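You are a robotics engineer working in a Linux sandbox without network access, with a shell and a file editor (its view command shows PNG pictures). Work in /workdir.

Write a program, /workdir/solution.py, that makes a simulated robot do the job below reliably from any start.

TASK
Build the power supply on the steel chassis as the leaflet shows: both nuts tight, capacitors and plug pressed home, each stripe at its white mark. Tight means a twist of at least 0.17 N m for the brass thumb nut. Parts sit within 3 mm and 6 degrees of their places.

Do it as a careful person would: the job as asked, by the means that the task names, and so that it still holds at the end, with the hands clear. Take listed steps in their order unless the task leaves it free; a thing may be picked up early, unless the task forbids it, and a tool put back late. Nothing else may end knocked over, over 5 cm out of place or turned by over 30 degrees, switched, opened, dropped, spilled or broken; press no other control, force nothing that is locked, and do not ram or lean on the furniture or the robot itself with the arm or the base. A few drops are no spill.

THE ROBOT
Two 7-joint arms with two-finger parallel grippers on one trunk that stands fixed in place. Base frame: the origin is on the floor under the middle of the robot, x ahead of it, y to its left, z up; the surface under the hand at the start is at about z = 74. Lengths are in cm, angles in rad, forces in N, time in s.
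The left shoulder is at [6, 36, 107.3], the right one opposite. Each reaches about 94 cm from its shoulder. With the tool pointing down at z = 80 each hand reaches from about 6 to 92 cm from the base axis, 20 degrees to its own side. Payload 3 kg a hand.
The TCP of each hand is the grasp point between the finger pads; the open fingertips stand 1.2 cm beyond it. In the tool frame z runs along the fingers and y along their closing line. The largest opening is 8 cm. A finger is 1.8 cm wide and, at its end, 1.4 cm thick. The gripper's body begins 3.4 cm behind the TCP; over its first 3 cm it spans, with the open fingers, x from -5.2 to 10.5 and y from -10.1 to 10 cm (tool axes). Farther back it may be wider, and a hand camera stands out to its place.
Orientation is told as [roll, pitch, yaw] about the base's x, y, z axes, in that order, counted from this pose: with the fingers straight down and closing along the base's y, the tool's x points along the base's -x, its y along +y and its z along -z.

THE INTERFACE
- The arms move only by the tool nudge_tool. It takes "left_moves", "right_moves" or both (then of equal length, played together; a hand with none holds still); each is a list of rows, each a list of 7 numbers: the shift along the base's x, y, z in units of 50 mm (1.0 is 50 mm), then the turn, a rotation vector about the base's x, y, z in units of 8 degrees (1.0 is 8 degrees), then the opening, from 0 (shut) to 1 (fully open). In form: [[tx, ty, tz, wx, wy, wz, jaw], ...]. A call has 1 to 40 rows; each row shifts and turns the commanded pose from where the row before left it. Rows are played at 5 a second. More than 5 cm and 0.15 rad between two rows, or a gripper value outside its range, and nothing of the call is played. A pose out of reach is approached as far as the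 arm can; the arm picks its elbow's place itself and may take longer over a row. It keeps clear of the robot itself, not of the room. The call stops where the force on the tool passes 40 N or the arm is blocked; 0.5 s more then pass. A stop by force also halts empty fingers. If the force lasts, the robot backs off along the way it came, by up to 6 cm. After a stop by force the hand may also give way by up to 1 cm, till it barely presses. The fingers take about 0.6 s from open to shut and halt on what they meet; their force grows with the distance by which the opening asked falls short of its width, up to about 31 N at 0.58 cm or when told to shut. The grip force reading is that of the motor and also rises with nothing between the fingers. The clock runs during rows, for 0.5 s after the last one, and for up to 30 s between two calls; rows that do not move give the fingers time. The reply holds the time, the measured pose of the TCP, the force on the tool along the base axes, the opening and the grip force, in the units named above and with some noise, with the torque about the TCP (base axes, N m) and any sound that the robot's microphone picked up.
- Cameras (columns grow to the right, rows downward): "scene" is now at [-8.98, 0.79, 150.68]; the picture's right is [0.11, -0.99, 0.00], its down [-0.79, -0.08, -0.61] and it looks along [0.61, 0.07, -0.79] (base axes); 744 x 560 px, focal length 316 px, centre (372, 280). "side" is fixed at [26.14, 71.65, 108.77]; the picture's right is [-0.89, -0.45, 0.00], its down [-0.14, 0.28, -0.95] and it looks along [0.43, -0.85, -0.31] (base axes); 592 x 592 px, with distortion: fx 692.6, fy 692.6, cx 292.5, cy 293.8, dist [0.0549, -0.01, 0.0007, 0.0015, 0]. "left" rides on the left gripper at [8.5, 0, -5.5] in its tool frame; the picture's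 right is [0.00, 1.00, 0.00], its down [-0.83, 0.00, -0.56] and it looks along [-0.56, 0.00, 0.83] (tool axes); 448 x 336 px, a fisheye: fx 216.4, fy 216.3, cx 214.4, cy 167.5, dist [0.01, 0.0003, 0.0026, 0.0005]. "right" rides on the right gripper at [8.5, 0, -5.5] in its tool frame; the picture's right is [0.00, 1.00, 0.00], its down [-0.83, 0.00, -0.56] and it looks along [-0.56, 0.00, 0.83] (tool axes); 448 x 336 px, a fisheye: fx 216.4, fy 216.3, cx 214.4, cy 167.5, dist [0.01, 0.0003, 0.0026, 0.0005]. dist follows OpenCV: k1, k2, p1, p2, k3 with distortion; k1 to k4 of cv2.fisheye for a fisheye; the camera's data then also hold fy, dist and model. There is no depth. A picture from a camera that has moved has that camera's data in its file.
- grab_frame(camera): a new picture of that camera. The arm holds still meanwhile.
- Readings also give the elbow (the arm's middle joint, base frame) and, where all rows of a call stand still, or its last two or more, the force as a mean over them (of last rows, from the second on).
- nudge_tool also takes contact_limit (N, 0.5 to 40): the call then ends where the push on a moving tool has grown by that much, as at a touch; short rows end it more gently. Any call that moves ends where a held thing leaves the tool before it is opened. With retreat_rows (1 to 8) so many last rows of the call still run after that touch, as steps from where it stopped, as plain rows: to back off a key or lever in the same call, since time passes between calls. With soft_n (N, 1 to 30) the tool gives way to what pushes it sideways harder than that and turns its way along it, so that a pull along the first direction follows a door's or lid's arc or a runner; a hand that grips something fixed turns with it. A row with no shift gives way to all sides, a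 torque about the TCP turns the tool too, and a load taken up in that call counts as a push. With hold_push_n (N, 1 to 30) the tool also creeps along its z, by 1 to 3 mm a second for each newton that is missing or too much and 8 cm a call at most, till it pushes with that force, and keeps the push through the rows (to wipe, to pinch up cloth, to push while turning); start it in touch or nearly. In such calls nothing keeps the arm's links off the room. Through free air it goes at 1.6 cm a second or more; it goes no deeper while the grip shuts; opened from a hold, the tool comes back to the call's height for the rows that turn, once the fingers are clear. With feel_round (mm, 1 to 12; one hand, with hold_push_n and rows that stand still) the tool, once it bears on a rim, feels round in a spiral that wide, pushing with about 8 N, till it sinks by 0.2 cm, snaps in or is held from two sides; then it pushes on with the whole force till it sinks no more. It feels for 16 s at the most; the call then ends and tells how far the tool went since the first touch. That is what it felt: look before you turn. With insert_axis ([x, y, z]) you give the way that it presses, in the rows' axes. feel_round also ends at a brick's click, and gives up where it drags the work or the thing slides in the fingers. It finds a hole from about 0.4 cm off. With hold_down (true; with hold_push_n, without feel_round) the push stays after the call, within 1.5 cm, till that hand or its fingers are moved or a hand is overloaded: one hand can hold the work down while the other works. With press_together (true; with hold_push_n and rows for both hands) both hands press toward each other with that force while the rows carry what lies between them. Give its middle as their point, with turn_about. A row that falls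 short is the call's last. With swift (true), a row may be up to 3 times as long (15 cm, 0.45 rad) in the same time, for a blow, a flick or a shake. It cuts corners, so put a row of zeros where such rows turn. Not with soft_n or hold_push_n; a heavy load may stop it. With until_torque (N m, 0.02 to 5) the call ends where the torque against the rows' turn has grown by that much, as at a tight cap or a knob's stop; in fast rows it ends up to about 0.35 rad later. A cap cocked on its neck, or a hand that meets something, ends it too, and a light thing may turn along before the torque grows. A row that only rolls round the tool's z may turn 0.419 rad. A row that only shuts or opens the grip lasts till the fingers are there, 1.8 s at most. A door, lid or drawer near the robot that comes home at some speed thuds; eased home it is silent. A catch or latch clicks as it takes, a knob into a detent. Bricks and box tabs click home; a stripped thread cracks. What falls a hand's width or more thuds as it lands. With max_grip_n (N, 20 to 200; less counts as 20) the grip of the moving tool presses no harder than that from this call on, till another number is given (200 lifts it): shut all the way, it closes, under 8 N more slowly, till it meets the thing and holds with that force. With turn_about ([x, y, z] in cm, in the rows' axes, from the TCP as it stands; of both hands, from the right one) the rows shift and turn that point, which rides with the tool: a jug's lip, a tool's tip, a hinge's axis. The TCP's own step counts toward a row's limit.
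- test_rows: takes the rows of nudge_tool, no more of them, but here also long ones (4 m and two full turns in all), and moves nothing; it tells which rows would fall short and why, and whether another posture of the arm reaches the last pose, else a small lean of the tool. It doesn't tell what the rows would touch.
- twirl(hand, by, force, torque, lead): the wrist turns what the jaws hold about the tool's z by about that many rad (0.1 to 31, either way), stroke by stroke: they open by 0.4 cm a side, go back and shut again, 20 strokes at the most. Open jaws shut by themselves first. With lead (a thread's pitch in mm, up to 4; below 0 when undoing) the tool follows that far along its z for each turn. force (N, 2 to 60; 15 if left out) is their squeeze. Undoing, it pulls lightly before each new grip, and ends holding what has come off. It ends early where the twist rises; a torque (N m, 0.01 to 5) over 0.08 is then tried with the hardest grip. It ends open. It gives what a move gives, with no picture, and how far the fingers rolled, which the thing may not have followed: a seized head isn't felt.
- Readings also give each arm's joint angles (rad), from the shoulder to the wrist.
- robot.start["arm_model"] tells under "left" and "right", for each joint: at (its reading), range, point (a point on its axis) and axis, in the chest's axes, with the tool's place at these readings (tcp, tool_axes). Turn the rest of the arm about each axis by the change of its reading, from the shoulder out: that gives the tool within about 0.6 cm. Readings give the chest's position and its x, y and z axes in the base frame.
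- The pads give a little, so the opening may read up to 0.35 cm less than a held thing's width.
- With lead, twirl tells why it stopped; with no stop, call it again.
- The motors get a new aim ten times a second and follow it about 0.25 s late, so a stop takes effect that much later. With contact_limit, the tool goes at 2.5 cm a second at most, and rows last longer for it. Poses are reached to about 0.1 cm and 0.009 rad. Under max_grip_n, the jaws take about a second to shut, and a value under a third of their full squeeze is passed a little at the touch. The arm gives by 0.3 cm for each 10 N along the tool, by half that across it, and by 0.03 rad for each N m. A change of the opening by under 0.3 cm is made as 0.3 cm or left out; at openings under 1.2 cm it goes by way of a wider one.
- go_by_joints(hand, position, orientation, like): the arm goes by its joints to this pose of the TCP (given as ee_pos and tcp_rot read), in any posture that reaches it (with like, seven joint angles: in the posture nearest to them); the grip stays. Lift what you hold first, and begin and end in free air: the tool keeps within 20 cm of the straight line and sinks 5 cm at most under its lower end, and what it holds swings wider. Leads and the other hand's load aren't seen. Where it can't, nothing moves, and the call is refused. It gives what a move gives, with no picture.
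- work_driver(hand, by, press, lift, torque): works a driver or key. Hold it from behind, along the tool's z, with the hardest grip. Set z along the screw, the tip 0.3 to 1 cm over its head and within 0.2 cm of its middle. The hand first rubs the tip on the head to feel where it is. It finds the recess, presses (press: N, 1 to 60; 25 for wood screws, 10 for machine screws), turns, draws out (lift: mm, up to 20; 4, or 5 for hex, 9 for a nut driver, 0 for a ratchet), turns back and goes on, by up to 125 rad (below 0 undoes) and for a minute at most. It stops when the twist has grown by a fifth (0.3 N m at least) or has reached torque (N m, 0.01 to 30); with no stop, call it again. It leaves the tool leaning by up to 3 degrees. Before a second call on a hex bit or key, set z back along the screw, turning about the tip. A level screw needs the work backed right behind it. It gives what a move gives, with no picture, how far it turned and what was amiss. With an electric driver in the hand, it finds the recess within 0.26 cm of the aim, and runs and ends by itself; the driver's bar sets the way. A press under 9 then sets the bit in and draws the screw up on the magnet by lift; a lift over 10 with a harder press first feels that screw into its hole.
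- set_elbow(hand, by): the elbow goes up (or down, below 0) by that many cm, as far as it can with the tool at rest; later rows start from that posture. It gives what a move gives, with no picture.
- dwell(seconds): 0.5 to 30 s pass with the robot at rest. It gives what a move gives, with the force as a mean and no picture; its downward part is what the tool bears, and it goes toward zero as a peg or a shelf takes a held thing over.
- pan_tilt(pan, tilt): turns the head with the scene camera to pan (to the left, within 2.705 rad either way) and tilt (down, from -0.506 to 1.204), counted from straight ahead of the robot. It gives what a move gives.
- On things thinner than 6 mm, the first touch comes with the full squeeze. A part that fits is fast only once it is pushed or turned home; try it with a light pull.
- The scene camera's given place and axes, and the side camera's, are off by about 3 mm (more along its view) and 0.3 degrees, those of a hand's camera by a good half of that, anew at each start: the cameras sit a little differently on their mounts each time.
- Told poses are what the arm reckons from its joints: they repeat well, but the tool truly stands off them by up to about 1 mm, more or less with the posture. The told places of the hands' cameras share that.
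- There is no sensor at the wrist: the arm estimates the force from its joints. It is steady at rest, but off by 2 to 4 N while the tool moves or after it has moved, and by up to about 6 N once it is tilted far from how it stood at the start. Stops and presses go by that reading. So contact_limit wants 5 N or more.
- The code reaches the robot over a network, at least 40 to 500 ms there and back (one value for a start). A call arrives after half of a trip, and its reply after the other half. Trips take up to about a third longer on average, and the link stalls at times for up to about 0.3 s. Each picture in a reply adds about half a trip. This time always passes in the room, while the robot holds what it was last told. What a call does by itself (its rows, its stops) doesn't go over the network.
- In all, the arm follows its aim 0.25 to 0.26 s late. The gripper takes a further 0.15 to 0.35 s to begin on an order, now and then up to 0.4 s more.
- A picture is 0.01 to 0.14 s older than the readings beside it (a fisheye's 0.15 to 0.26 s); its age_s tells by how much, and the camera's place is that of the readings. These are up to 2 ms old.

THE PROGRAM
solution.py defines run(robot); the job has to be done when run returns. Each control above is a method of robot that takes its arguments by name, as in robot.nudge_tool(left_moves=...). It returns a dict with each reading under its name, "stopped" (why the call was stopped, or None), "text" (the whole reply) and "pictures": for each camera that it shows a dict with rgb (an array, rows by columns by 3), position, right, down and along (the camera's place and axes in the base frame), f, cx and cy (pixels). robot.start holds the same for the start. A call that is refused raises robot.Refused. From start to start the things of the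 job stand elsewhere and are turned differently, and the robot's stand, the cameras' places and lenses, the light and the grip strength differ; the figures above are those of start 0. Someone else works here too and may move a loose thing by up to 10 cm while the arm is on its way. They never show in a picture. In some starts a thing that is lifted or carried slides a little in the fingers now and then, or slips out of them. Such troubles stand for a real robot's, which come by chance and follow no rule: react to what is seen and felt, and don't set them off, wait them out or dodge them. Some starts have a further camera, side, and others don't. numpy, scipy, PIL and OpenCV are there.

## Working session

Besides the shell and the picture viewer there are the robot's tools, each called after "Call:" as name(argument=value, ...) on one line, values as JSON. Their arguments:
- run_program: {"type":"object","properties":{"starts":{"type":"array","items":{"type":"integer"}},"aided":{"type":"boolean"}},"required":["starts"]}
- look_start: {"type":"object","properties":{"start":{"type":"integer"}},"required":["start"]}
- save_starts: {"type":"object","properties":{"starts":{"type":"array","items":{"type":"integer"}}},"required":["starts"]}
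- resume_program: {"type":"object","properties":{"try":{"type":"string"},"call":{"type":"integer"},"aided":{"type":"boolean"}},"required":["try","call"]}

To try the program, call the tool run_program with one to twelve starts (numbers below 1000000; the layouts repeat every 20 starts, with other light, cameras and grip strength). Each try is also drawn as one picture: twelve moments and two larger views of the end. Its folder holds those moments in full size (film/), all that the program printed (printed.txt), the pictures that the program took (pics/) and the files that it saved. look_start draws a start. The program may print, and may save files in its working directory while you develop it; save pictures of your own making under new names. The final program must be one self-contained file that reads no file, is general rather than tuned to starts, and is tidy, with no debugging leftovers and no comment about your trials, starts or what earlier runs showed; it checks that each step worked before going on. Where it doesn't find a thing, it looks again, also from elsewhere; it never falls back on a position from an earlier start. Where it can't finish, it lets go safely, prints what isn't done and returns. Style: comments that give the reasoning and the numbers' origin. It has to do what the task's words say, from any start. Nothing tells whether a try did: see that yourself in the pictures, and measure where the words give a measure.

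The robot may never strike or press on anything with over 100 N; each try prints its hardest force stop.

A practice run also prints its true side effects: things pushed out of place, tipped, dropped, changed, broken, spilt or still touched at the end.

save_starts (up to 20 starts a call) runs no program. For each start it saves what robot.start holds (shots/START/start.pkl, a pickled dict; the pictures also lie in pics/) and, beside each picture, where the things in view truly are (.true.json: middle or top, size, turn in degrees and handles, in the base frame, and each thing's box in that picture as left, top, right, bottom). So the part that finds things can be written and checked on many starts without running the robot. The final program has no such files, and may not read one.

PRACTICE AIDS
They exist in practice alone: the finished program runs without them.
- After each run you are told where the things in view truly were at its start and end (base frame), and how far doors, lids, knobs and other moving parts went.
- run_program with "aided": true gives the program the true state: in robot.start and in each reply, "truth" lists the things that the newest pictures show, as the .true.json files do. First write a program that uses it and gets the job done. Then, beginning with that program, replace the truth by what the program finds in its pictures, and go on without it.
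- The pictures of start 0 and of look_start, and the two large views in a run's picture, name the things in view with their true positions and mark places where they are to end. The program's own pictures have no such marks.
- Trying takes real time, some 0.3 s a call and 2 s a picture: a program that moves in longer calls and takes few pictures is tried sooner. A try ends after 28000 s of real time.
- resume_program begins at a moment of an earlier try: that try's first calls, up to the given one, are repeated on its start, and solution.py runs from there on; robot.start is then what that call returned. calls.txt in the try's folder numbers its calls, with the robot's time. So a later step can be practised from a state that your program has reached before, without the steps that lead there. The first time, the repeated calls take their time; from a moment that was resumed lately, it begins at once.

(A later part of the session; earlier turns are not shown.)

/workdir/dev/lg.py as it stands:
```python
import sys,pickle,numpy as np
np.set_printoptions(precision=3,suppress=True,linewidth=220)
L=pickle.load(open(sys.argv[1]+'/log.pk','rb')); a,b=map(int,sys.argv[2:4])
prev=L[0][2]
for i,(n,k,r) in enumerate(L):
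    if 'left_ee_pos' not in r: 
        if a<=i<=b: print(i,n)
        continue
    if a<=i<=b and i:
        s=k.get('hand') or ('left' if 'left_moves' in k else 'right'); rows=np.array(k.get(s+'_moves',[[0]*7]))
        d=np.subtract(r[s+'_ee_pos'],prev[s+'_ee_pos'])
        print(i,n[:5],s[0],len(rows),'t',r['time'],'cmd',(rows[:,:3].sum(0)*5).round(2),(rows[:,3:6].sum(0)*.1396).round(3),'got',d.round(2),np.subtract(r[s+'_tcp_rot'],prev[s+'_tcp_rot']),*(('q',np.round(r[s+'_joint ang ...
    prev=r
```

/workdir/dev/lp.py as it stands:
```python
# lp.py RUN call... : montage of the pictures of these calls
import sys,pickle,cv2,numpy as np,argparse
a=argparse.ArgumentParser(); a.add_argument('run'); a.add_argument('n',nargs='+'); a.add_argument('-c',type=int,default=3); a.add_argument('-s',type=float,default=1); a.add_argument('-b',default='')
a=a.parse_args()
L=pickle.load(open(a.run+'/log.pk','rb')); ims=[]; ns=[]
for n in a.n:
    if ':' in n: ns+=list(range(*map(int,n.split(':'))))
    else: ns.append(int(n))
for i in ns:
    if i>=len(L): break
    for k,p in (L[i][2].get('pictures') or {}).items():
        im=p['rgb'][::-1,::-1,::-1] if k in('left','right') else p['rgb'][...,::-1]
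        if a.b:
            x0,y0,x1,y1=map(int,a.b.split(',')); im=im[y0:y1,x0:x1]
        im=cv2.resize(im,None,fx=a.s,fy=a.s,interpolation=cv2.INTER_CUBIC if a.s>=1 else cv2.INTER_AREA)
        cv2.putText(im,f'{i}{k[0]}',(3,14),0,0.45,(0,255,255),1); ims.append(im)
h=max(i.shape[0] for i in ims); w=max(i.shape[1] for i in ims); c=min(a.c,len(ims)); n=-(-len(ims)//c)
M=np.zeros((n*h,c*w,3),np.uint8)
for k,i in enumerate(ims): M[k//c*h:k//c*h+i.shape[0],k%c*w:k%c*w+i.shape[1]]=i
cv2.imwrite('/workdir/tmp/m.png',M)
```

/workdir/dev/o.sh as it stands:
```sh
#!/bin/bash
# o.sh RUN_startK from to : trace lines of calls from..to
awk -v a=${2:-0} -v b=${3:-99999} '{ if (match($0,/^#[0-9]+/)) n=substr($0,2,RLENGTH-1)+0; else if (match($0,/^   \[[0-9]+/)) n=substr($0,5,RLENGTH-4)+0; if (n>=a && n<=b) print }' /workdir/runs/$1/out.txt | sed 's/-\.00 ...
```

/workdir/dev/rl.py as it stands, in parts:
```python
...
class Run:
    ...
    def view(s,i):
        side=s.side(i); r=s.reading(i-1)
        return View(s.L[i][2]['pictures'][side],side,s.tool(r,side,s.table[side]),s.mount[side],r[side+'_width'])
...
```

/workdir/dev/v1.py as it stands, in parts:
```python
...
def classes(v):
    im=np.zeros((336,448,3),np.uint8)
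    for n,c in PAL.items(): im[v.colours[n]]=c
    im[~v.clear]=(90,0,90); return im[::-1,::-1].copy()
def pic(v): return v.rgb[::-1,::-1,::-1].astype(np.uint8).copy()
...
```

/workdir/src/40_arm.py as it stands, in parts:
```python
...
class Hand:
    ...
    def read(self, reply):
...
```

View /workdir/tmp/m.png

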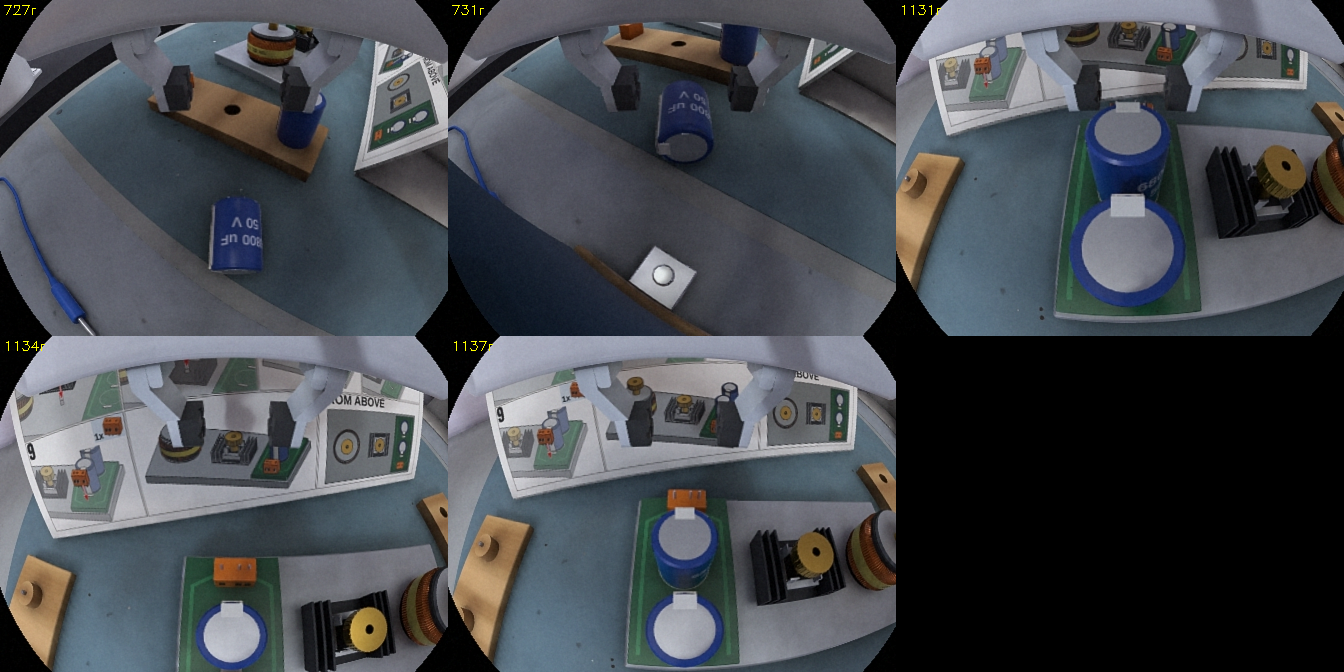

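```bash
cd /workdir && grep -n "plug" runs/019_start44/out.txt | head -24 | cut -c1-190; n=$(grep "===== plug" runs/019_start44/out.txt | head -1 | sed 's/^#\([0-9]*\).*/\1/'); python3 dev/lp.py runs/019_start44 $n:$((n+22)) 1090:1103 -c 4 -b 130,40,330,260 -s 1.6
```

```text
17:#73 search plug [38.25 -15.08 .63] err[-.05 .02 -.07] y107 t90 tilt 90 [1.39]
176:#599 move ===== plug right lay grip 0 gap 0.80 bite 0.83 cost 2.95 [38.78 -14.93 1.34 .29 -.00 .00] [32.19 2.69 1.34 1.34 -.00 .00]
177:#603 part plug [38.18 -15.12 .67] err[-.12 -.02 -.03] y107 t90 0.87 0.87 1.71 [-.07 -.04 .00 -.00 .00 .01]
178:#607 part plug [38.19 -15.12 .64] err[-.11 -.02 -.06] y107 t90 0.87 0.89 1.71 [.00 .00 -.03 -.00 -.00 -.00]
180:#615 grip plug [38.19 -15.13 .64] err[-.11 -.03 -.06] y107 t90
181:#622 hold plug [32.07 2.16 1.32] err[-.03 -.04 -.08] y167 t89 0.91 0.91
185:#634 part plug [32.08 2.16 .63] err[-.12 -.04 -.07] y166 t90 0.87 0.88 1.51 [-.02 .04 -.05 -.00 -.00 -.01]
186:#634 move ===== plug left stand grip 0 gap 0.80 bite 0.60 cost 7.98 [32.32 3.15 1.97 -1.81 -.61 .00] [43.03 -20.23 2.89 -3.10 .96 -.00]
191:#646 part plug [32.26 2.92 .67] err[.06 .72 -.03] y166 t90 0.62 0.62 1.10 [.46 1.82 -.00 -.00 .00 3.13]
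192:Setback: the plug has moved.
194:#659 move ===== plug left stand grip 0 gap 0.80 bite 0.48 cost 9.48 [31.99 1.86 1.97 -1.82 .96 .00] [43.08 -20.13 3.00 .04 -.61 .00]
199:#669 part plug [32.26 2.90 .67] err[.06 .70 -.03] y166 t90 0.63 0.63 1.10 [-.03 -.01 -.00 -.00 .00 .06]
201:#678 part plug [32.37 2.89 .67] err[.17 .69 -.03] y166 t90 0.73 0.81 1.04 [.14 -.01 .00 -.00 .00 -.05]
203:#684 grip plug [32.37 2.89 .67] err[.17 .69 -.03] y166 t90
204:#693 hold plug [49.86 -19.84 6.79] err[-.34 -.04 -.51] y-88 t145 0.64 0.64
206:#699 hold plug [44.46 -20.18 3.42] err[.06 .02 -.68] y-88 t179 0.66 0.66
208:#717 part plug [44.29 -20.19 1.96] err[-.01 .01 -.64] y-88 t180 0.79 0.77 1.24 [-.08 .03 .01 .00 -.00 .00]
350:#1093 move ===== plug right press grip 0 gap 0.80 bite 0.90 cost 3.06 [44.29 -20.19 2.74 .04 -.00 .00] [55.13 5.82 3.74 2.97 .00 -.00]
351:#1097 part plug [44.22 -20.12 1.95] err[-.08 .08 -.65] y-88 t180 0.85 0.85 1.29 [-.08 .07 .00 .00 -.00 -3.13]
352:Setback: the plug has moved.
353:#1099 move ===== plug right press grip 0 gap 0.80 bite 0.90 cost 3.10 [44.22 -20.12 2.74 .05 -.00 .00] [55.13 5.82 3.74 -.17 -.00 .00]
354:#1102 part plug [44.20 -20.15 1.95] err[-.10 .05 -.65] y-88 t180 0.79 0.79 1.12 [-.02 -.03 .00 .00 -.00 -.02]
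355:#1106 part plug [44.20 -20.16 1.96] err[-.10 .04 -.64] y-88 t180 0.80 0.81 0.93 [-.00 -.00 .01 .00 -.00 -.00]
357:#1112 grip plug [44.20 -20.19 1.96] err[-.10 .01 -.74] y-88 t180
```

View /workdir/tmp/m.png

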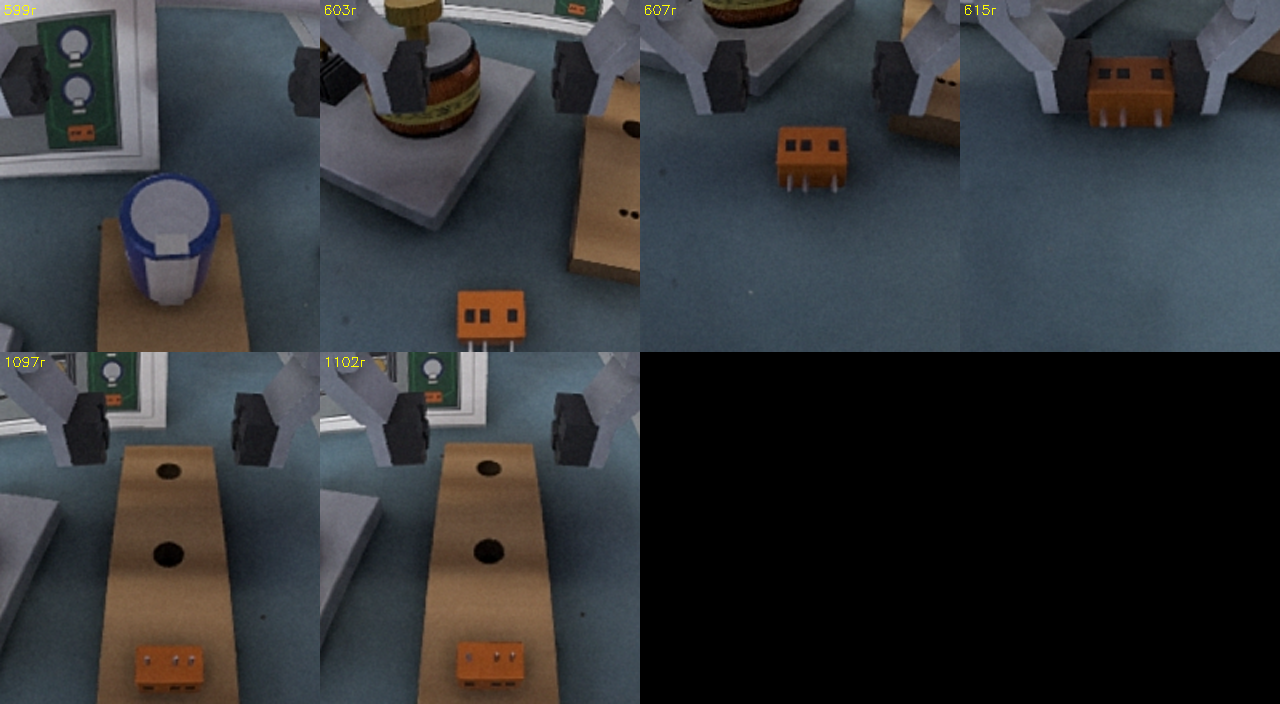

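```bash
cd /workdir && cat > tmp/q1.py <<'E'
exec(open('/workdir/dev/rl.py').read())
R=Run('runs/019_start44'); ims=[]
for i in (646,669,678):
    v=R.view(i); ims+=[pic(v),classes(v)]
cv2.imwrite('tmp/m.png',np.vstack([np.hstack(ims[0::2]),np.hstack(ims[1::2])]))
E
python3 tmp/q1.py; cat src/30_vision.py | sed -n 1,260p
```

```text
# ---------------------------------------------------------------------------- pictures

def cast(solids, pose, camera, rays):
    """Which face each ray (3 x n, camera axes) meets, 0 for none, and at what distance."""
    seen_from = (inv(pose) @ camera).astype(np.float32)
    eye, rays = seen_from[:3, 3], seen_from[:3, :3] @ rays
    rays[rays == 0] = 1e-9
    face = np.zeros(rays.shape[1], np.int16)
    depth = np.full(rays.shape[1], 1e4, np.float32)
    paints = list(dict.fromkeys(solid.paint for solid in solids))
    for solid in solids:
        middle, half = (solid.low + solid.high) / 2 - eye, (solid.high - solid.low) / 2
        tangent = middle @ middle - half @ half     # only rays through its bounding ball count
        some = np.flatnonzero(middle @ rays > (np.sqrt(tangent) if tangent > 0 else -1e4))
        way = rays[:, some]
        centre, reach = middle[:, None] / way, np.abs(half[:, None] / way)
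        enter, leave = centre - reach, centre + reach
        if solid.round:
            flat = way[0] ** 2 + way[1] ** 2
            nearest = (middle[0] * way[0] + middle[1] * way[1]) / flat
            chord = half[0] ** 2 * flat - (middle[0] * way[1] - middle[1] * way[0]) ** 2
            chord = np.sign(chord) * np.sqrt(np.abs(chord)) / flat
            enter[:2], leave[:2] = nearest - chord, nearest + chord
        first = enter.max(0)
        hit = (first > 0) & (first < leave.min(0)) & (first < depth[some])
        side = enter[:, hit].argmax(0) if solid.faceted else 0
        face[some[hit]] = 1 + 3 * paints.index(solid.paint) + side
        depth[some[hit]] = first[hit]
    return face, depth


class Lens(namedtuple("Lens", "fx fy cx cy dist width height")):
    """A hand camera's fisheye, after OpenCV's model."""

    def stretch(self, angle):
        return 1 + sum(k * angle ** (2 * i + 2) for i, k in enumerate(self.dist))

    def rays(self, u, v):
        x, y = (np.ravel(u) - self.cx) / self.fx, (np.ravel(v) - self.cy) / self.fy
        angle = radius = np.hypot(x, y) + 1e-9
        for _ in range(3):
            angle = radius / self.stretch(angle)
        side = np.sin(angle) / radius
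        return np.array([x * side, y * side, np.cos(angle)], np.float32)

    def pixels(self, points):
        x, y, z = np.moveaxis(points, -1, 0)
        radius = np.hypot(x, y) + 1e-9
        angle = np.arctan2(radius, z)
        scale = angle * self.stretch(angle) / radius
        return np.stack([self.cx + self.fx * scale * x, self.cy + self.fy * scale * y], -1)

    @lru_cache(maxsize=4)
    def all_rays(self):
        return self.rays(*np.meshgrid(np.arange(self.width), np.arange(self.height)))


def told_camera(picture):
    pose = shift(*picture["position"])
    axes = np.array([picture["right"], picture["down"], picture["along"]]).T
    pose[:3, :3] = Rotation.from_matrix(axes).as_matrix()
    return pose


def blurred(image, sigma):
    return cv2.GaussianBlur(image, (0, 0), sigma)


def spread_out(image, radius):
    """The greatest value within so many pixels."""
    ball = cv2.getStructuringElement(cv2.MORPH_ELLIPSE, (2 * round(radius) + 1,) * 2)
    return cv2.dilate(image.astype(np.float32), ball)


# Red and blue over green, after a white balance on the fingers, as measured on the kit; and the
# same for its glossy parts where the lamp's glare washes them out.
TINTS = {"grey": (1.0, 1.0), "mat": (0.84, 1.03), "green": (0.57, 0.71), "blue": (0.8, 1.5),
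         "orange": (1.94, 0.43), "brass": (1.25, 0.47), "wood": (1.32, 0.66)}
GLARED = {"green": (0.84, 0.81), "blue": (0.95, 1.35), "orange": (1.65, 0.66), "brass": (1.06, 0.56)}


class View:
    """A hand camera's picture and its pose. clear tells which pixels are to be looked at; scenery,
    by numbers below 0, which faces of known things they show; alike, where those have the colour
    of the thing looked for; covered, where they hide it."""

    def __init__(self, picture, side, tool, mount, opening):
        self.rgb = picture["rgb"].astype(np.float32)
        height, width = self.rgb.shape[:2]
        self.lens = Lens(picture["f"], picture["fy"], picture["cx"], picture["cy"],
                         tuple(picture["dist"]), width, height)
        self.side, self.tool, self.camera = side, tool, tool @ mount
        # The lens's circle ends about 60 degrees off its axis.
        self.clear = self.lens.all_rays()[2].reshape(height, width) > np.cos(57 * DEG)
        self.scenery = np.zeros((height, width), np.int16)
        self.alike, self.covered = np.zeros((2, height, width), bool)
        self.hand = palm_solids() + finger_solids(opening)
        self.hide(self.hand, tool)
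        self.colours = self.sort_colours(self.outline(finger_solids(opening), tool))

    def sort_colours(self, fingers):
        """A mask for each colour's name, and the log of the brightness over the picture's median."""
        smooth = np.log(blurred(self.rgb, 0.8) + 3)
        smooth -= np.median(smooth[fingers], 0)
        red, light, blue = np.moveaxis(smooth - np.median(smooth[self.clear][:, 1]), -1, 0)
        misses = [np.hypot(red - light - np.log(r), blue - light - np.log(b))
                  for r, b in (*TINTS.values(), *GLARED.values())]
        nearest, nearest_of_all = np.argmin(misses[:len(TINTS)], 0), np.argmin(misses, 0)
        masks = {name: nearest == i for i, name in enumerate(TINTS)}
        for i, name in enumerate(GLARED, len(TINTS)):
            masks[name] |= nearest_of_all == i
        # Rubber has about 0.45 of the median brightness; under 0.3 a faint tint is only grain.
        masks["dark"] = masks["grey"] & (light < np.log(0.66)) | masks["mat"] & (light < np.log(0.3))
        masks["grey"] &= ~masks["dark"]
        return {"light": light, **masks}

    def faces_and_depth(self, solids, pose):
        return [image.reshape(self.clear.shape) for image in cast(solids, pose, self.camera, self.lens.all_rays())]

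    def outline(self, solids, pose):
        return self.faces_and_depth(solids, pose)[0] > 0

    def hide(self, solids, pose):
        self.clear = self.clear & (spread_out(self.outline(solids, pose), 2) == 0)

    def within(self, mask):
        """A copy of this view that shows only these pixels."""
        part = copy(self)
        part.clear = self.clear & mask
        return part

    def pixels(self, points):
        return self.lens.pixels(apply(inv(self.camera), points))

    def on_level(self, u, v, z):
        """Where the rays of these pixels cross the height z."""
        rays = (self.camera[:3, :3] @ self.lens.rays(u, v)).T
        reach = (z - self.camera[2, 3]) / np.minimum(rays[:, 2], -1e-3)
        return self.camera[:3, 3] + reach[:, None] * rays


def slopes(image):
    return [cv2.Sobel(image, cv2.CV_32F, dx, 1 - dx, ksize=1, scale=0.5) for dx in (1, 0)]


def dot(a, b):
    return np.einsum("...c,...c->...", a, b)


class Patch:
    """The part of a view around one thing, shrunk by a whole factor, to compare drawings with."""

    # Four rays a pixel, each in a row and a column of its own: edges move in quarter pixels.
    SAMPLES = np.array([[-1, -3], [3, -1], [1, 3], [-3, 1]]) / 8

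    def __init__(self, view, solids, pose, shrink):
        self.view, self.shrink = view, shrink
        frame = list(product(*np.linspace(*bounds(solids), 4).T))
        frame = view.pixels(apply(pose, frame))
        size = view.lens.width, view.lens.height
        left, top = np.clip(frame.min(0) - 9 * shrink, 0, size).astype(int)
        right, bottom = np.clip(frame.max(0) + 9 * shrink, 0, size).astype(int)
        self.size = rows, columns = (bottom - top) // shrink, (right - left) // shrink
        self.usable = min(self.size) > 12
        if not self.usable:
            return
        cut = np.s_[top:top + rows * shrink, left:left + columns * shrink]
        rgb, clear = (cv2.resize(image[cut].astype(np.float32), (columns, rows),
                                 interpolation=cv2.INTER_AREA) for image in (view.rgb, view.clear))
        self.rgb = blurred(rgb, 0.7)
        self.clear = (blurred(clear, 0.7) > 0.95).astype(np.float32)
        self.blur = np.hypot(0.7, 0.7 / shrink)     # ours, and about the lens's own
        u, v = np.meshgrid(left + (np.arange(columns) + 0.5) * shrink - 0.5,
                           top + (np.arange(rows) + 0.5) * shrink - 0.5)
        self.rays = np.hstack([view.lens.rays(u + du * shrink, v + dv * shrink)
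                               for du, dv in self.SAMPLES])
        self.scenery = view.scenery[v.astype(int), u.astype(int)]

    def shares(self, solids, pose):
        """How much of each pixel each face takes, and the distance of the nearest surface."""
        face, depth = cast(solids, pose, self.view.camera, self.rays)
        face = face.reshape(4, *self.size)
        face = np.where(face > 0, face, self.scenery)
        shares = {k: blurred((face == k).sum(0, dtype=np.uint8) * np.float32(0.25), self.blur)
                  for k in np.unique(face)}
        depth = depth.reshape(4, *self.size).min(0)
        return shares, np.where(depth < 1e3, depth, cv2.erode(depth, np.ones((7, 7), np.uint8)))

    def colours(self, shares):
        """Each face's colour as this picture has it: one by least squares, then its shading."""
        table = np.array([share.ravel() for share in shares.values()])
        seen = table * self.clear.ravel()
        rgb = self.rgb.reshape(-1, 3)
        mean = rgb.mean(0)
        steady = 0.2 * np.eye(len(table), dtype=np.float32)
        plain = mean + np.linalg.solve(seen @ table.T + steady, seen @ (rgb - mean))
        rest = (rgb - table.T @ plain).reshape(self.rgb.shape)
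        colours = {}
        for (k, share), colour in zip(shares.items(), plain):
            pure = np.square(np.square(share)) * self.clear
            if pure.sum() > 12:
                weight = cv2.blur(pure, (11, 11))[..., None] + 0.02
                colour = colour + cv2.blur(rest * pure[..., None], (11, 11)) / weight
            colours[k] = colour
        return colours

    def drawing(self, shares):
        """The faces in their colours, and those slopes of that which would move with the thing."""
        thing, scenery = np.zeros((2, *self.rgb.shape), np.float32)
        uncovered = np.full(self.size, 1e-4, np.float32)
        for k, colour in self.colours(shares).items():
            if k > 0:
                thing += shares[k][..., None] * colour
            else:
                scenery += shares[k][..., None] * colour
                uncovered += shares[k]
        behind = scenery / uncovered[..., None]
        return thing + scenery, [own + rim[..., None] * behind for own, rim in zip(slopes(thing), slopes(uncovered))]

    def equations(self, solids, pose, pivot):
        """Normal equations for the shift, and the turn about pivot, that fit the drawing better."""
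        shares, depth = self.shares(solids, pose)
        drawing, (across, down) = self.drawing(shares)
        miss = self.rgb - drawing
        edge = dot(across, across) + dot(down, down)
        # Faint and strong edges count alike, down to the grain of about 3 grey levels a pixel;
        # an edge that misses by over half a pixel counts less. The factor 4 makes ten pixels
        # of outline one reading that is good to 0.3 pixels.
        weight = self.clear / 4 / (blurred(edge, 1.5) + 9 + 4 * blurred(dot(miss, miss), 1.5))
        use = (depth < 1e3) & (edge > 2) & (weight > 0)
        rays = self.rays.reshape(3, 4, *self.size)[:, 0, use].T
        points = rays * depth[use][:, None].astype(float)
        lens, axes = self.view.lens, self.view.camera[:3, :3]
        here = lens.pixels(points)
        flow = np.stack([lens.pixels(points + 0.01 * axis) - here for axis in axes], -1)
        flow /= 0.01 * self.shrink
        lever = apply(self.view.camera, points) - pivot
        flow = np.concatenate([flow, np.cross(lever[:, None], flow)], -1)
        change = -(across[use][..., None] * flow[:, :1] + down[use][..., None] * flow[:, 1:])
        # What another colour of a face would explain as well says nothing about the pose.
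        table = np.array([share[use] for share in shares.values()])
        normal = (table * weight[use]) @ table.T
        normal += np.diag([(share * share * weight)[~use].sum() + 1e-4 for share in shares.values()])
        taken = np.linalg.solve(normal, (table * weight[use]) @ change.reshape(-1, 18))
        weighted = (change - (table.T @ taken).reshape(-1, 3, 6)) * weight[use][:, None, None]
        weighted = weighted.reshape(-1, 6)
        return weighted.T @ change.reshape(-1, 6), weighted.T @ miss[use].ravel()

    def agreement(self, solids, pose):
        """How many edge pixels the drawing explains, and how many there are on and by the thing."""
        shares, depth = self.shares(solids, pose)
        real = slopes(self.rgb)
        edge = sum(dot(s, s) for s in real)
        miss = sum(dot(a - b, a - b) for a, b in zip(real, slopes(self.drawing(shares)[0])))
        grain = 5 * np.quantile(edge, 0.2)      # a fifth of any patch is plain
        edge, miss = np.maximum(edge - grain, 0), np.maximum(miss - grain, 0)
        weight = self.clear * (depth < 1e3) / (blurred(np.maximum(edge, miss), 1.5) + 40)
        return np.array([((edge - miss) * weight).sum(), (edge * weight).sum()]) * self.shrink
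```

View /workdir/tmp/m.png

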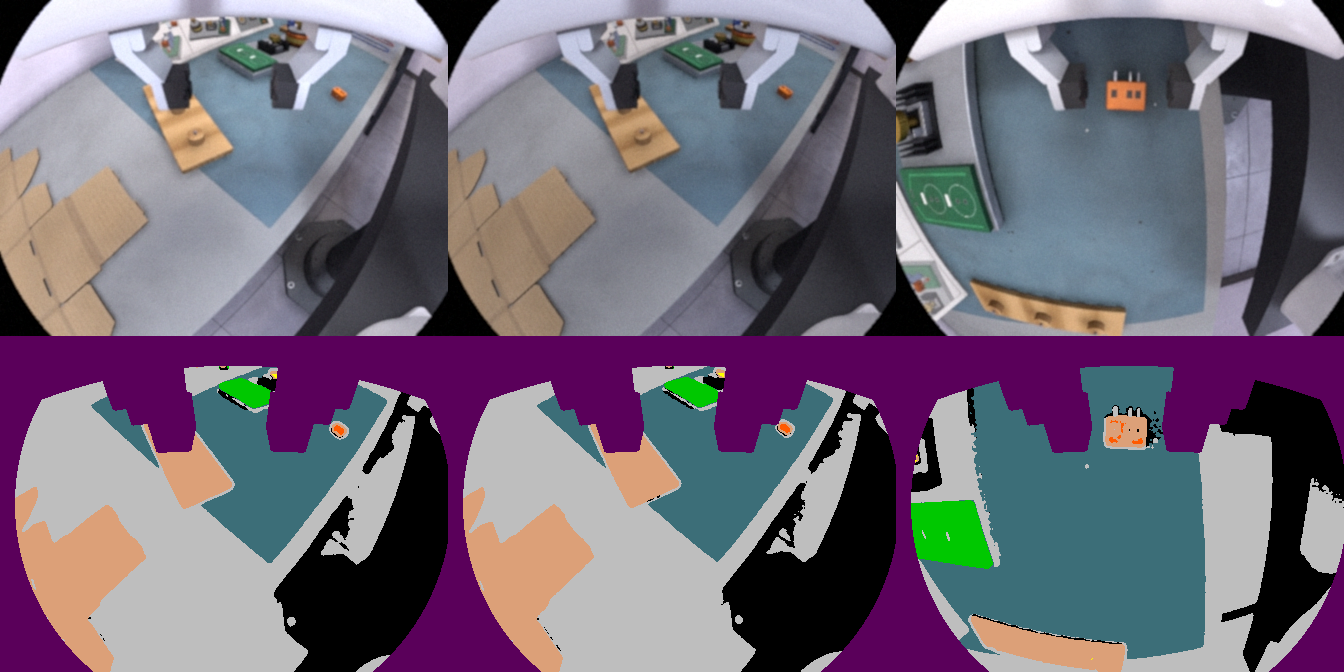

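```bash
cd /workdir && python3 dev/lg.py runs/019_start48 99 103 | cut -c1-190; echo; W=200 dev/o.sh 019_start43 640 662; python3 dev/lg.py runs/019_start43 653 660 q | cut -c1-190; echo; W=180 dev/o.sh 019_start43 830 850;  echo; W=180 dev/o.sh 019_start40 690 708
```

```text
99 nudge l 3 t 195.8 cmd [-0.04  0.01 -0.49] [0.002 0.004 0.003] got [-0.05  0.03 -0.47] [-0.009  0.008 -0.001] p [44.41, 1.26, 81.29] F [-0.4, -1.0, 1.7] w 5.1  {'contact_limit': 10}
100 nudge l 5 t 197.4 cmd [ 0.    0.   -0.72] [0. 0. 0.] got [ 0.01  0.06 -0.66] [0. 0. 0.] p [44.42, 1.32, 80.63] F [-0.3, -1.2, 2.5] w 5.1  {'contact_limit': 6}
101 nudge l 19 t 202.1 cmd [ 0.    0.   -4.16] [0. 0. 0.] got [ 0.   -0.05 -3.8 ] [-0.002  0.     0.   ] p [44.42, 1.27, 76.83] F [-0.5, 0.5, 0.6] w 5.1 STOP {'contact_limit': 6}
102 nudge l 2 t 203.2 cmd [ 0.    0.   -0.36] [0. 0. 0.] got [-0.03  0.01 -0.01] [0. 0. 0.] p [44.39, 1.28, 76.82] F [-0.3, -1.0, -0.1] w 5.1 STOP {'contact_limit': 6}
103 nudge l 3 t 204.9 cmd [0. 0. 0.] [0. 0. 0.] got [0.01 0.01 0.  ] [0.002 0.    0.   ] p [44.4, 1.29, 76.82] F [-0.3, -0.7, -0.1] w 5.98  

#641 grip capaci [52.11 -21.91 1.48] err[-.09 -.01 -.02] y49 t90
#646 hold capaci [31.95 -19.98 2.14] err[.05 .12 -.06] y165 t90 0.93 0.93
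   [653 t=1430.5] touch
   [654 t=1431.7] touch
#654 down r p[31.97 -19.74 2.88] F[0.6 1.2 0.8] w4.1 [.02 -.03 .01]
   [659 t=1438.9] the arm was blocked (arm near the robot's body) | right hand out of reach, approached as far as the arm can: row 4 (row 4: joint 4 at its end (1 is at the shoulder); short by 2.9 cm 
Setback: the hand met something on its way.
653 nudge r 5 t 1430.5 cmd [ 0.    0.   -0.63] [0. 0. 0.] got [ 0.01 -0.01 -0.24] [ 0.     0.    -0.002] q [-0.04  0.28  0.35  2.77 -1.83  0.18 -0.83] STOP {'contact_limit': 6}
654 nudge r 3 t 1431.7 cmd [ 0.    0.   -0.39] [0. 0. 0.] got [0. 0. 0.] [0. 0. 0.] q [-0.04  0.28  0.35  2.77 -1.83  0.18 -0.83] STOP {'contact_limit': 6}
655 nudge r 3 t 1433.4 cmd [0. 0. 0.] [0. 0. 0.] got [0. 0. 0.] [0. 0. 0.] q [-0.04  0.28  0.35  2.77 -1.83  0.18 -0.83]  
656 nudge r 7 t 1435.6 cmd [0. 0. 3.] [0. 0. 0.] got [-0.02  0.02  2.95] [-0.002  0.     0.   ] q [-0.03  0.13  0.35  2.86 -1.54  0.13 -1.11]  
657 dwell r 1 t 1436.8 cmd [0 0 0] [0. 0. 0.] got [-0.01  0.    0.  ] [0.002 0.001 0.   ] q [-0.03  0.13  0.35  2.86 -1.54  0.13 -1.11]  {'seconds': 0.5}
658 grab_frame
659 nudge r 5 t 1438.9 cmd [-4.95  0.98  2.75] [ 0.031  0.168 -0.002] got [-1.53  0.38  0.83] [ 0.004 -0.051  0.002] q [-0.04  0.06  0.4   2.95 -1.2   0.09 -1.4 ] STOP 
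660 dwell r 1 t 1440.6 cmd [0 0 0] [0. 0. 0.] got [ 0.06 -0.05 -0.03] [0. 0. 0.] q [-0.04  0.06  0.4   2.95 -1.2   0.09 -1.4 ]  {'seconds': 1}

#832 part capaci [57.47 -12.77 3.21] err[-.03 .13 .01] y83 0.78 0.78 1.62 [0 .01 0 0 0 -.03]
#836 part capaci [57.47 -12.77 3.22] err[-.03 .13 .02] y83 0.83 0.87 1.58 [0 -.01 .01 0 0 0]
#839 shut r p[57.44 -12.70 4.13] F[ 0.6 -0.9  1.3] w3.0 [-.04 .08 -.02 -.01 0 0]
#841 grip capaci [57.42 -12.71 3.22] err[-.08 .09 .02] y83
#845 hold capaci [50.04 1.01 10.41] err[-.06 .11 .01] y91 0.84 0.84
#845 base chassi [46.53 5.46 3.08] err[-.07 .06 -.02] y-90 0.89 [-.02 .04 -.02 0 0 0]
#845 lack 0.79
Setback: there is no room to set the capacitor down as it is held.

#694 part capaci [47.29 -17.00 1.48] err[-.01 -.10 -.02] y21 t90 0.91 0.95 1.28 [-1.12 4.06 -.01 2.92 1.09 -.36]
#694 move ===== capacitor right lay grip 0 gap 0.80 bite 0.80 cost 2.44 [47.62 -17.83 1.46 1.93 0 0] [46.49 -17.04 1.46 -.69 0 0]
#697 part capaci [47.28 -16.96 1.47] err[-.02 -.06 -.03] y21 t90 0.97 0.97 1.23 [-.01 .04 0 -.01 .01 0]
#701 part capaci [47.29 -16.96 1.46] err[-.01 -.06 -.04] y21 t90 0.93 0.88 1.25 [.01 0 0 .01 -.01 0]
#704 shut r p[47.67 -17.79 1.48] F[ 1.8 -1.3  1.6] w2.86 [.05 -.01 .02 0 0 0]
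#706 grip capaci [47.33 -16.94 1.46] err[.03 -.04 -.04] y21 t90
```

```bash
cd /workdir && grep -n "base chassi" runs/019_start51/out.txt | awk '{print $1,$4,$5,$10}' | sed 's/^[0-9]*://' | tr '\n' ';' | cut -c1-1500; echo;  W=170 dev/o.sh 019_start51 880 1016 | grep -v "plug\|fell short\|out of reach" | head -50
```

```text
#39 [57.16 4.92 y-90;#39 [57.16 4.92 y-90;#44 [57.19 5.10 y-90;#47 [57.32 5.06 y-90;#52 [57.42 5.09 y-90;#57 [57.48 4.88 y-90;#61 [57.30 5.34 y-90;#61 [57.30 5.34 y-90;#68 [57.05 5.14 y-90;#68 [57.05 5.14 y-90;#71 [57.05 5.16 y-90;#76 [57.08 4.81 y-90;#76 [57.08 4.81 y-90;#81 [57.53 4.76 y-90;#81 [57.53 4.76 y-90;#98 [57.33 4.95 y-90;#121 [57.31 4.95 y-90;#138 [57.31 4.93 y-90;#155 [57.31 4.95 y-90;#173 [57.32 4.95 y-90;#191 [57.33 4.95 y-90;#207 [57.32 4.94 y-90;#225 [57.33 4.94 y-90;#244 [57.31 5.00 y-90;#261 [57.30 5.00 y-90;#278 [57.31 5.01 y-90;#295 [57.30 5.03 y-90;#313 [57.31 4.99 y-90;#335 [57.24 4.91 y-90;#338 [57.25 4.95 y-90;#382 [57.11 4.94 y-91;#398 [57.12 4.92 y-91;#424 [57.08 4.95 y-91;#429 [57.08 4.86 y-91;#466 [56.88 4.96 y-90;#935 [56.90 5.03 y-90;#958 [56.87 5.00 y-90;#975 [56.39 4.65 y-87;#975 [56.38 4.65 y-87;#1014 [54.81 11.72 y-92;#1014 [55.08 11.65 y-92;#1053 [54.72 6.18 y-88;#1071 [54.72 6.21 y-88;#1074 [54.70 6.22 y-88;#1419 [54.71 6.19 y-88;#1438 [54.70 6.17 y-88;#1441 [54.68 6.19 y-88;

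#881 part capaci [41.91 -21.56 1.47] err[.01 .04 -.03] y-178 t90 0.96 0.96 1.20 [-.03 .04 0 0 0 0]
#885 part capaci [41.93 -21.55 1.46] err[.03 .05 -.04] y-178 t90 0.92 0.91 1.15 [.01 .01 -.01 0 0 0]
#888 shut r p[41.92 -20.65 1.93] F[-2.8 -1.2  1.1] w2.92 [.03 .01 -.03 0 0 0]
#890 grip capaci [41.96 -21.55 1.46] err[.06 .15 -.04] y-177 t90
#895 hold capaci [64.58 -10.60 7.51] err[-.02 0 .01] y-96 t35 0.71 0.71
#895 base wooden [59.30 -15.51 .69] err[0 -.01 -.01] y-90 0.87 [0 -.04 -.01 0 0 0]
#901 hold capaci [65.33 -15.50 4.57] err[.03 -.10 .07] y-93 0.70 0.70
#903 down r p[65.40 -16.01 4.16] F[-0.7 -0.1  0.7] w2.92 [.01 -.02 -.06]
#910 part capaci [65.40 -15.47 3.21] err[.10 .03 .01] y-94 0.88 0.70 1.24 [.07 .09 0 .01 -.01 -.06]
#910 move ===== capacitor right press grip 0 gap 0.80 bite 0.80 cost 2.95 [59.28 -15.43 4.10 -.23 0 0] [60.36 -3.05 5.10 2.62 0 0]
#915 part capaci [59.32 -15.42 3.21] err[.02 -.02 .01] y-84 0.78 0.78 1.77 [.03 .01 0 0 0 -.20]
Setback: the capacitor has moved.
#917 move ===== capacitor right press grip 0 gap 0.80 bite 0.80 cost 3.01 [59.30 -15.42 4.10 -.16 0 0] [60.36 -3.04 5.10 2.88 0 0]
#920 part capaci [59.31 -15.43 3.21] err[.01 -.03 .01] y-84 0.76 0.76 1.69 [0 -.01 0 0 0 0]
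#924 part capaci [59.31 -15.42 3.23] err[.01 -.02 .03] y-84 0.86 0.92 1.71 [0 .01 .01 0 0 -.01]
#927 shut r p[59.25 -15.40 4.08] F[-0.6 -1.4 -0.4] w2.98 [-.05 .02 -.03 0 0 0]
#929 grip capaci [59.32 -15.42 3.23] err[.02 -.02 .03] y-84
#935 hold capaci [51.90 -1.71 8.65] err[0 -.01 .05] y90 0.86 0.86
#935 base chassi [56.90 5.03 3.11] err[0 .03 .01] y-90 0.86 [.02 .07 .01 0 0 0]
#939 hold capaci [60.39 -2.92 5.61] err[-.01 -.02 .11] y90 0.83 0.83
   [946 t=2201.5] touch
   [947 t=2203.3] touch
#947 pins on r p[60.48 -2.99 5.65] F[ 0.4 -2.2 -0.3] w2.97 0.59
   [948 t=2219.4] it sank and bears again, or is held from two sides | the right went: [0.2, 0.03, -0.32]
#948 felt r p[60.66 -2.95 5.33] F[-1.2 -2.7 -0.1] w2.96 [.22 -.09 -.27]
#948 down r p[60.66 -2.95 5.33] F[-1.2 -2.7 -0.1] w2.96 [.22 -.09 -.27]
#958 base chassi [56.87 5.00 3.12] err[.07 0 .02] y-90 0.87 [-.06 -.03 .02 0 0 -.01]
#958 part capaci [60.63 -2.98 4.51] err[.13 .02 .01] y90 t5 0.87 0.79 1.28 [.01 -.10 .30 -.03 .02 -.01]
#958 seated? [.01 .30 .30] 0.06 2.15
#958 move ===== capacitor right press grip 0 gap 0.80 bite 0.80 cost 2.70 [60.66 -2.95 5.10 1.30 0 0] [60.31 -3.02 5.10 1.30 -.04 -.01]
#961 part capaci [60.64 -2.86 4.21] err[.14 .14 -.29] y90 t5 0.75 0.75 1.21 [.01 .12 0 0 0 -.02]
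#965 part capaci [60.62 -2.88 4.30] err[.12 .12 -.20] y90 t5 0.84 0.84 0.92 [-.03 -.02 .09 0 0 -.08]
#968 shut r p[60.63 -2.83 5.17] F[-2.2 -0.1 -0.5] w3.02 [-.02 .02 -.02 0 0 0]
#970 grip capaci [60.59 -2.87 4.30] err[.09 .13 -.20] y89 t4
#975 hold capaci [58.08 1.95 8.85] err[.08 .15 -.05] y94 t6 0.50 0.50
#975 base chassi [56.39 4.65 3.07] err[2.29 -4.65 -2.53] y-87 t14 0.28 [-.01 -.34 -.03 0 0 .06]
#975 base chassi [56.38 4.65 3.07] err[2.28 -4.65 -2.53] y-87 t14 0.28 [0 .01 -.03 0 0 0]
Setback: the chassis is not where it was.
   [981 t=2284.5] touch
   [982 t=2286.3] touch
#993 search chassis [56.84 4.83 3.01] err[.04 .13 -.09] y-90 tilt 0 [.85 .85 .85]
#993 search capacitor [60.57 -2.71 4.51] err[.17 .29 -.09] y90 t7 tilt 2 [.81 .49 .40 .36]
#993 seated? [-.50 .19 .38] 130.17 2.02
#993 move ===== capacitor right press grip 0 gap 0.80 bite 0.80 cost 2.99 [60.57 -2.75 5.01 .35 0 0] [60.34 -3.18 5.01 2.62 0 -.04]
#996 part capaci [60.64 -2.78 4.12] err[.24 .22 -.48] y90 t7 0.70 0.70 0.99 [.08 -.17 0 0 0 2.25]
Setback: the capacitor has moved.
#998 seated? [-.33 .28 0] 1.45 2.02
#998 move ===== capacitor right press grip 0 gap 0.80 bite 0.80 cost 2.71 [60.67 -2.76 5.01 1.55 0 0] [60.34 -3.17 5.01 1.57 -.03 -.02]
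#1001 part capaci [60.46 -2.69 4.12] err[.06 .31 -.48] y90 t7 0.73 0.73 1.19 [-.17 .09 0 0 0 0]
#1005 part capaci [60.46 -2.71 4.19] err[.06 .29 -.41] y90 t7 0.74 0.74 0.74 [-.01 -.02 .07 0 0 -.01]
```

```bash
cd /workdir && W=220 dev/o.sh 019_start40 706 716; python3 dev/lg.py runs/019_start40 707 710 q | cut -c1-190; echo; W=150 dev/o.sh 019_start42 180 300 | grep -v " base "; python3 dev/lp.py runs/019_start42 193:215 -c 3
```

```text
#706 grip capaci [47.33 -16.94 1.46] err[.03 -.04 -.04] y21 t90
   [709 t=1632.7] touch
   [710 t=1634.1] touch
Setback: the hand met something.
   [715 t=1647.0] touch
   [716 t=1648.5] touch
707 nudge r 5 t 1625.7 cmd [0.  0.  1.5] [0. 0. 0.] got [-0.04 -0.02  1.48] [0.    0.    0.002] q [ 0.17  0.41  0.18  2.51 -0.31  0.24 -1.29]  
708 nudge r 24 t 1631.3 cmd [-1.16  0.79 -0.16] [ 0.     0.    -2.619] got [-1.27  0.85 -0.17] [ 0.    -0.003 -2.62 ] q [ 0.82  0.42 -0.29  2.52  0.46  0.25  0.79]  
709 nudge r 3 t 1632.7 cmd [ 0.11 -0.06 -0.61] [0.002 0.002 0.   ] got [ 0.07  0.01 -0.03] [0. 0. 0.] q [ 0.82  0.42 -0.29  2.51  0.46  0.25  0.79] STOP {'contact_limit': 10}
710 nudge r 3 t 1634.1 cmd [ 0.04 -0.07 -0.58] [0.002 0.002 0.   ] got [0.01 0.02 0.  ] [0. 0. 0.] q [ 0.82  0.42 -0.29  2.51  0.46  0.25  0.79] STOP {'contact_limit': 10}

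#181 part rubber [52.35 12.32 5.00] err[.05 -.08 0] 0.95 0.96 1.40 [0 -.02 -.04 0 0 0]
#181 seated? [.05 .02 -.04] 0.00 0.00
#181 seated? [.05 .02 -.04] 0.00 0.00
#181 move ===== steel disc left thread grip 0 gap 0.80 bite 0.74 cost 2.13 [54.73 26.95 2.95 -1.05 0 0] [52.32 12.38 5.95 -1.31 0 0]
#184 part steel  [54.77 26.95 2.35] err[-.03 -.05 .05] 0.95 0.95 1.45 [.04 0 0 0 0 0]
#188 part steel  [54.77 26.95 2.36] err[-.03 -.05 .06] 0.94 0.94 1.37 [0 -.01 .02 0 0 0]
#191 shut l p[54.79 26.93 2.95] F[0.8 0.1 0.9] w4.55 [.02 -.02 -.02 0 0 0]
#193 grip steel  [54.78 26.95 2.36] err[-.02 -.05 .06]
   [195 t=327.0] the held thing left the tool
Setback: the steel disc slipped out.
#210 search steel disc [59.59 37.31 .16] err[5.59 35.41 -2.04] t11 tilt 0 [.56 .56 .55 .54]
#210 search rectifier [41.37 -2.76 .79] err[-.03 .04 -.11] y-133 tilt 0 [.79 .78 .22 .22]
#221 search steel disc [46.93 37.14 .12] err[-7.07 35.24 -2.08] t11 tilt 0 [.57 .55 .55 .52]
#230 search steel disc [55.98 -28.88 .02] err[1.98 -30.78 -2.18] t11 tilt 0 [.62 .57 .55 .55]
#239 search steel disc [46.93 37.14 .12] err[-7.07 35.24 -2.08] t11 tilt 0 [.57 .57 .55 .55]
#248 search steel disc [55.98 -28.86 -.10] err[1.98 -30.76 -2.30] t11 tilt 0 [.57 .57 .56 .56]
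#264 search steel disc [55.76 14.00 1.58] err[1.76 12.10 -.62] t11 tilt 0 [.63 .57 .56 .55]
#280 search steel disc [55.74 14.05 1.53] err[1.74 12.15 -.67] t11 tilt 0 [.63 .57 .56 .55]
#280 move ===== steel disc left thread grip 0 gap 0.80 bite 0.15 cost 4.77 [55.74 14.05 2.91 -2.62 0 0] [52.32 12.38 6.54 -1.31 0 0]
#285 part steel  [55.71 13.95 1.72] err[1.71 12.05 -.48] t11 0.92 0.92 1.15 [-.02 -.09 0 0 0 0]
#291 part steel  [55.44 14.05 1.69] err[1.44 12.15 -.51] t11 0.90 0.90 0.98 [-.28 .09 -.02 0 0 0]
   [293 t=514.0] touch
   [294 t=515.5] touch
#295 shut l p[55.55 14.03 2.84] F[ 2.7  1.8 -0.1] w0.0 [.11 -.02 -.05 0 0 .01]
Setback: the fingers missed the steel disc.
```

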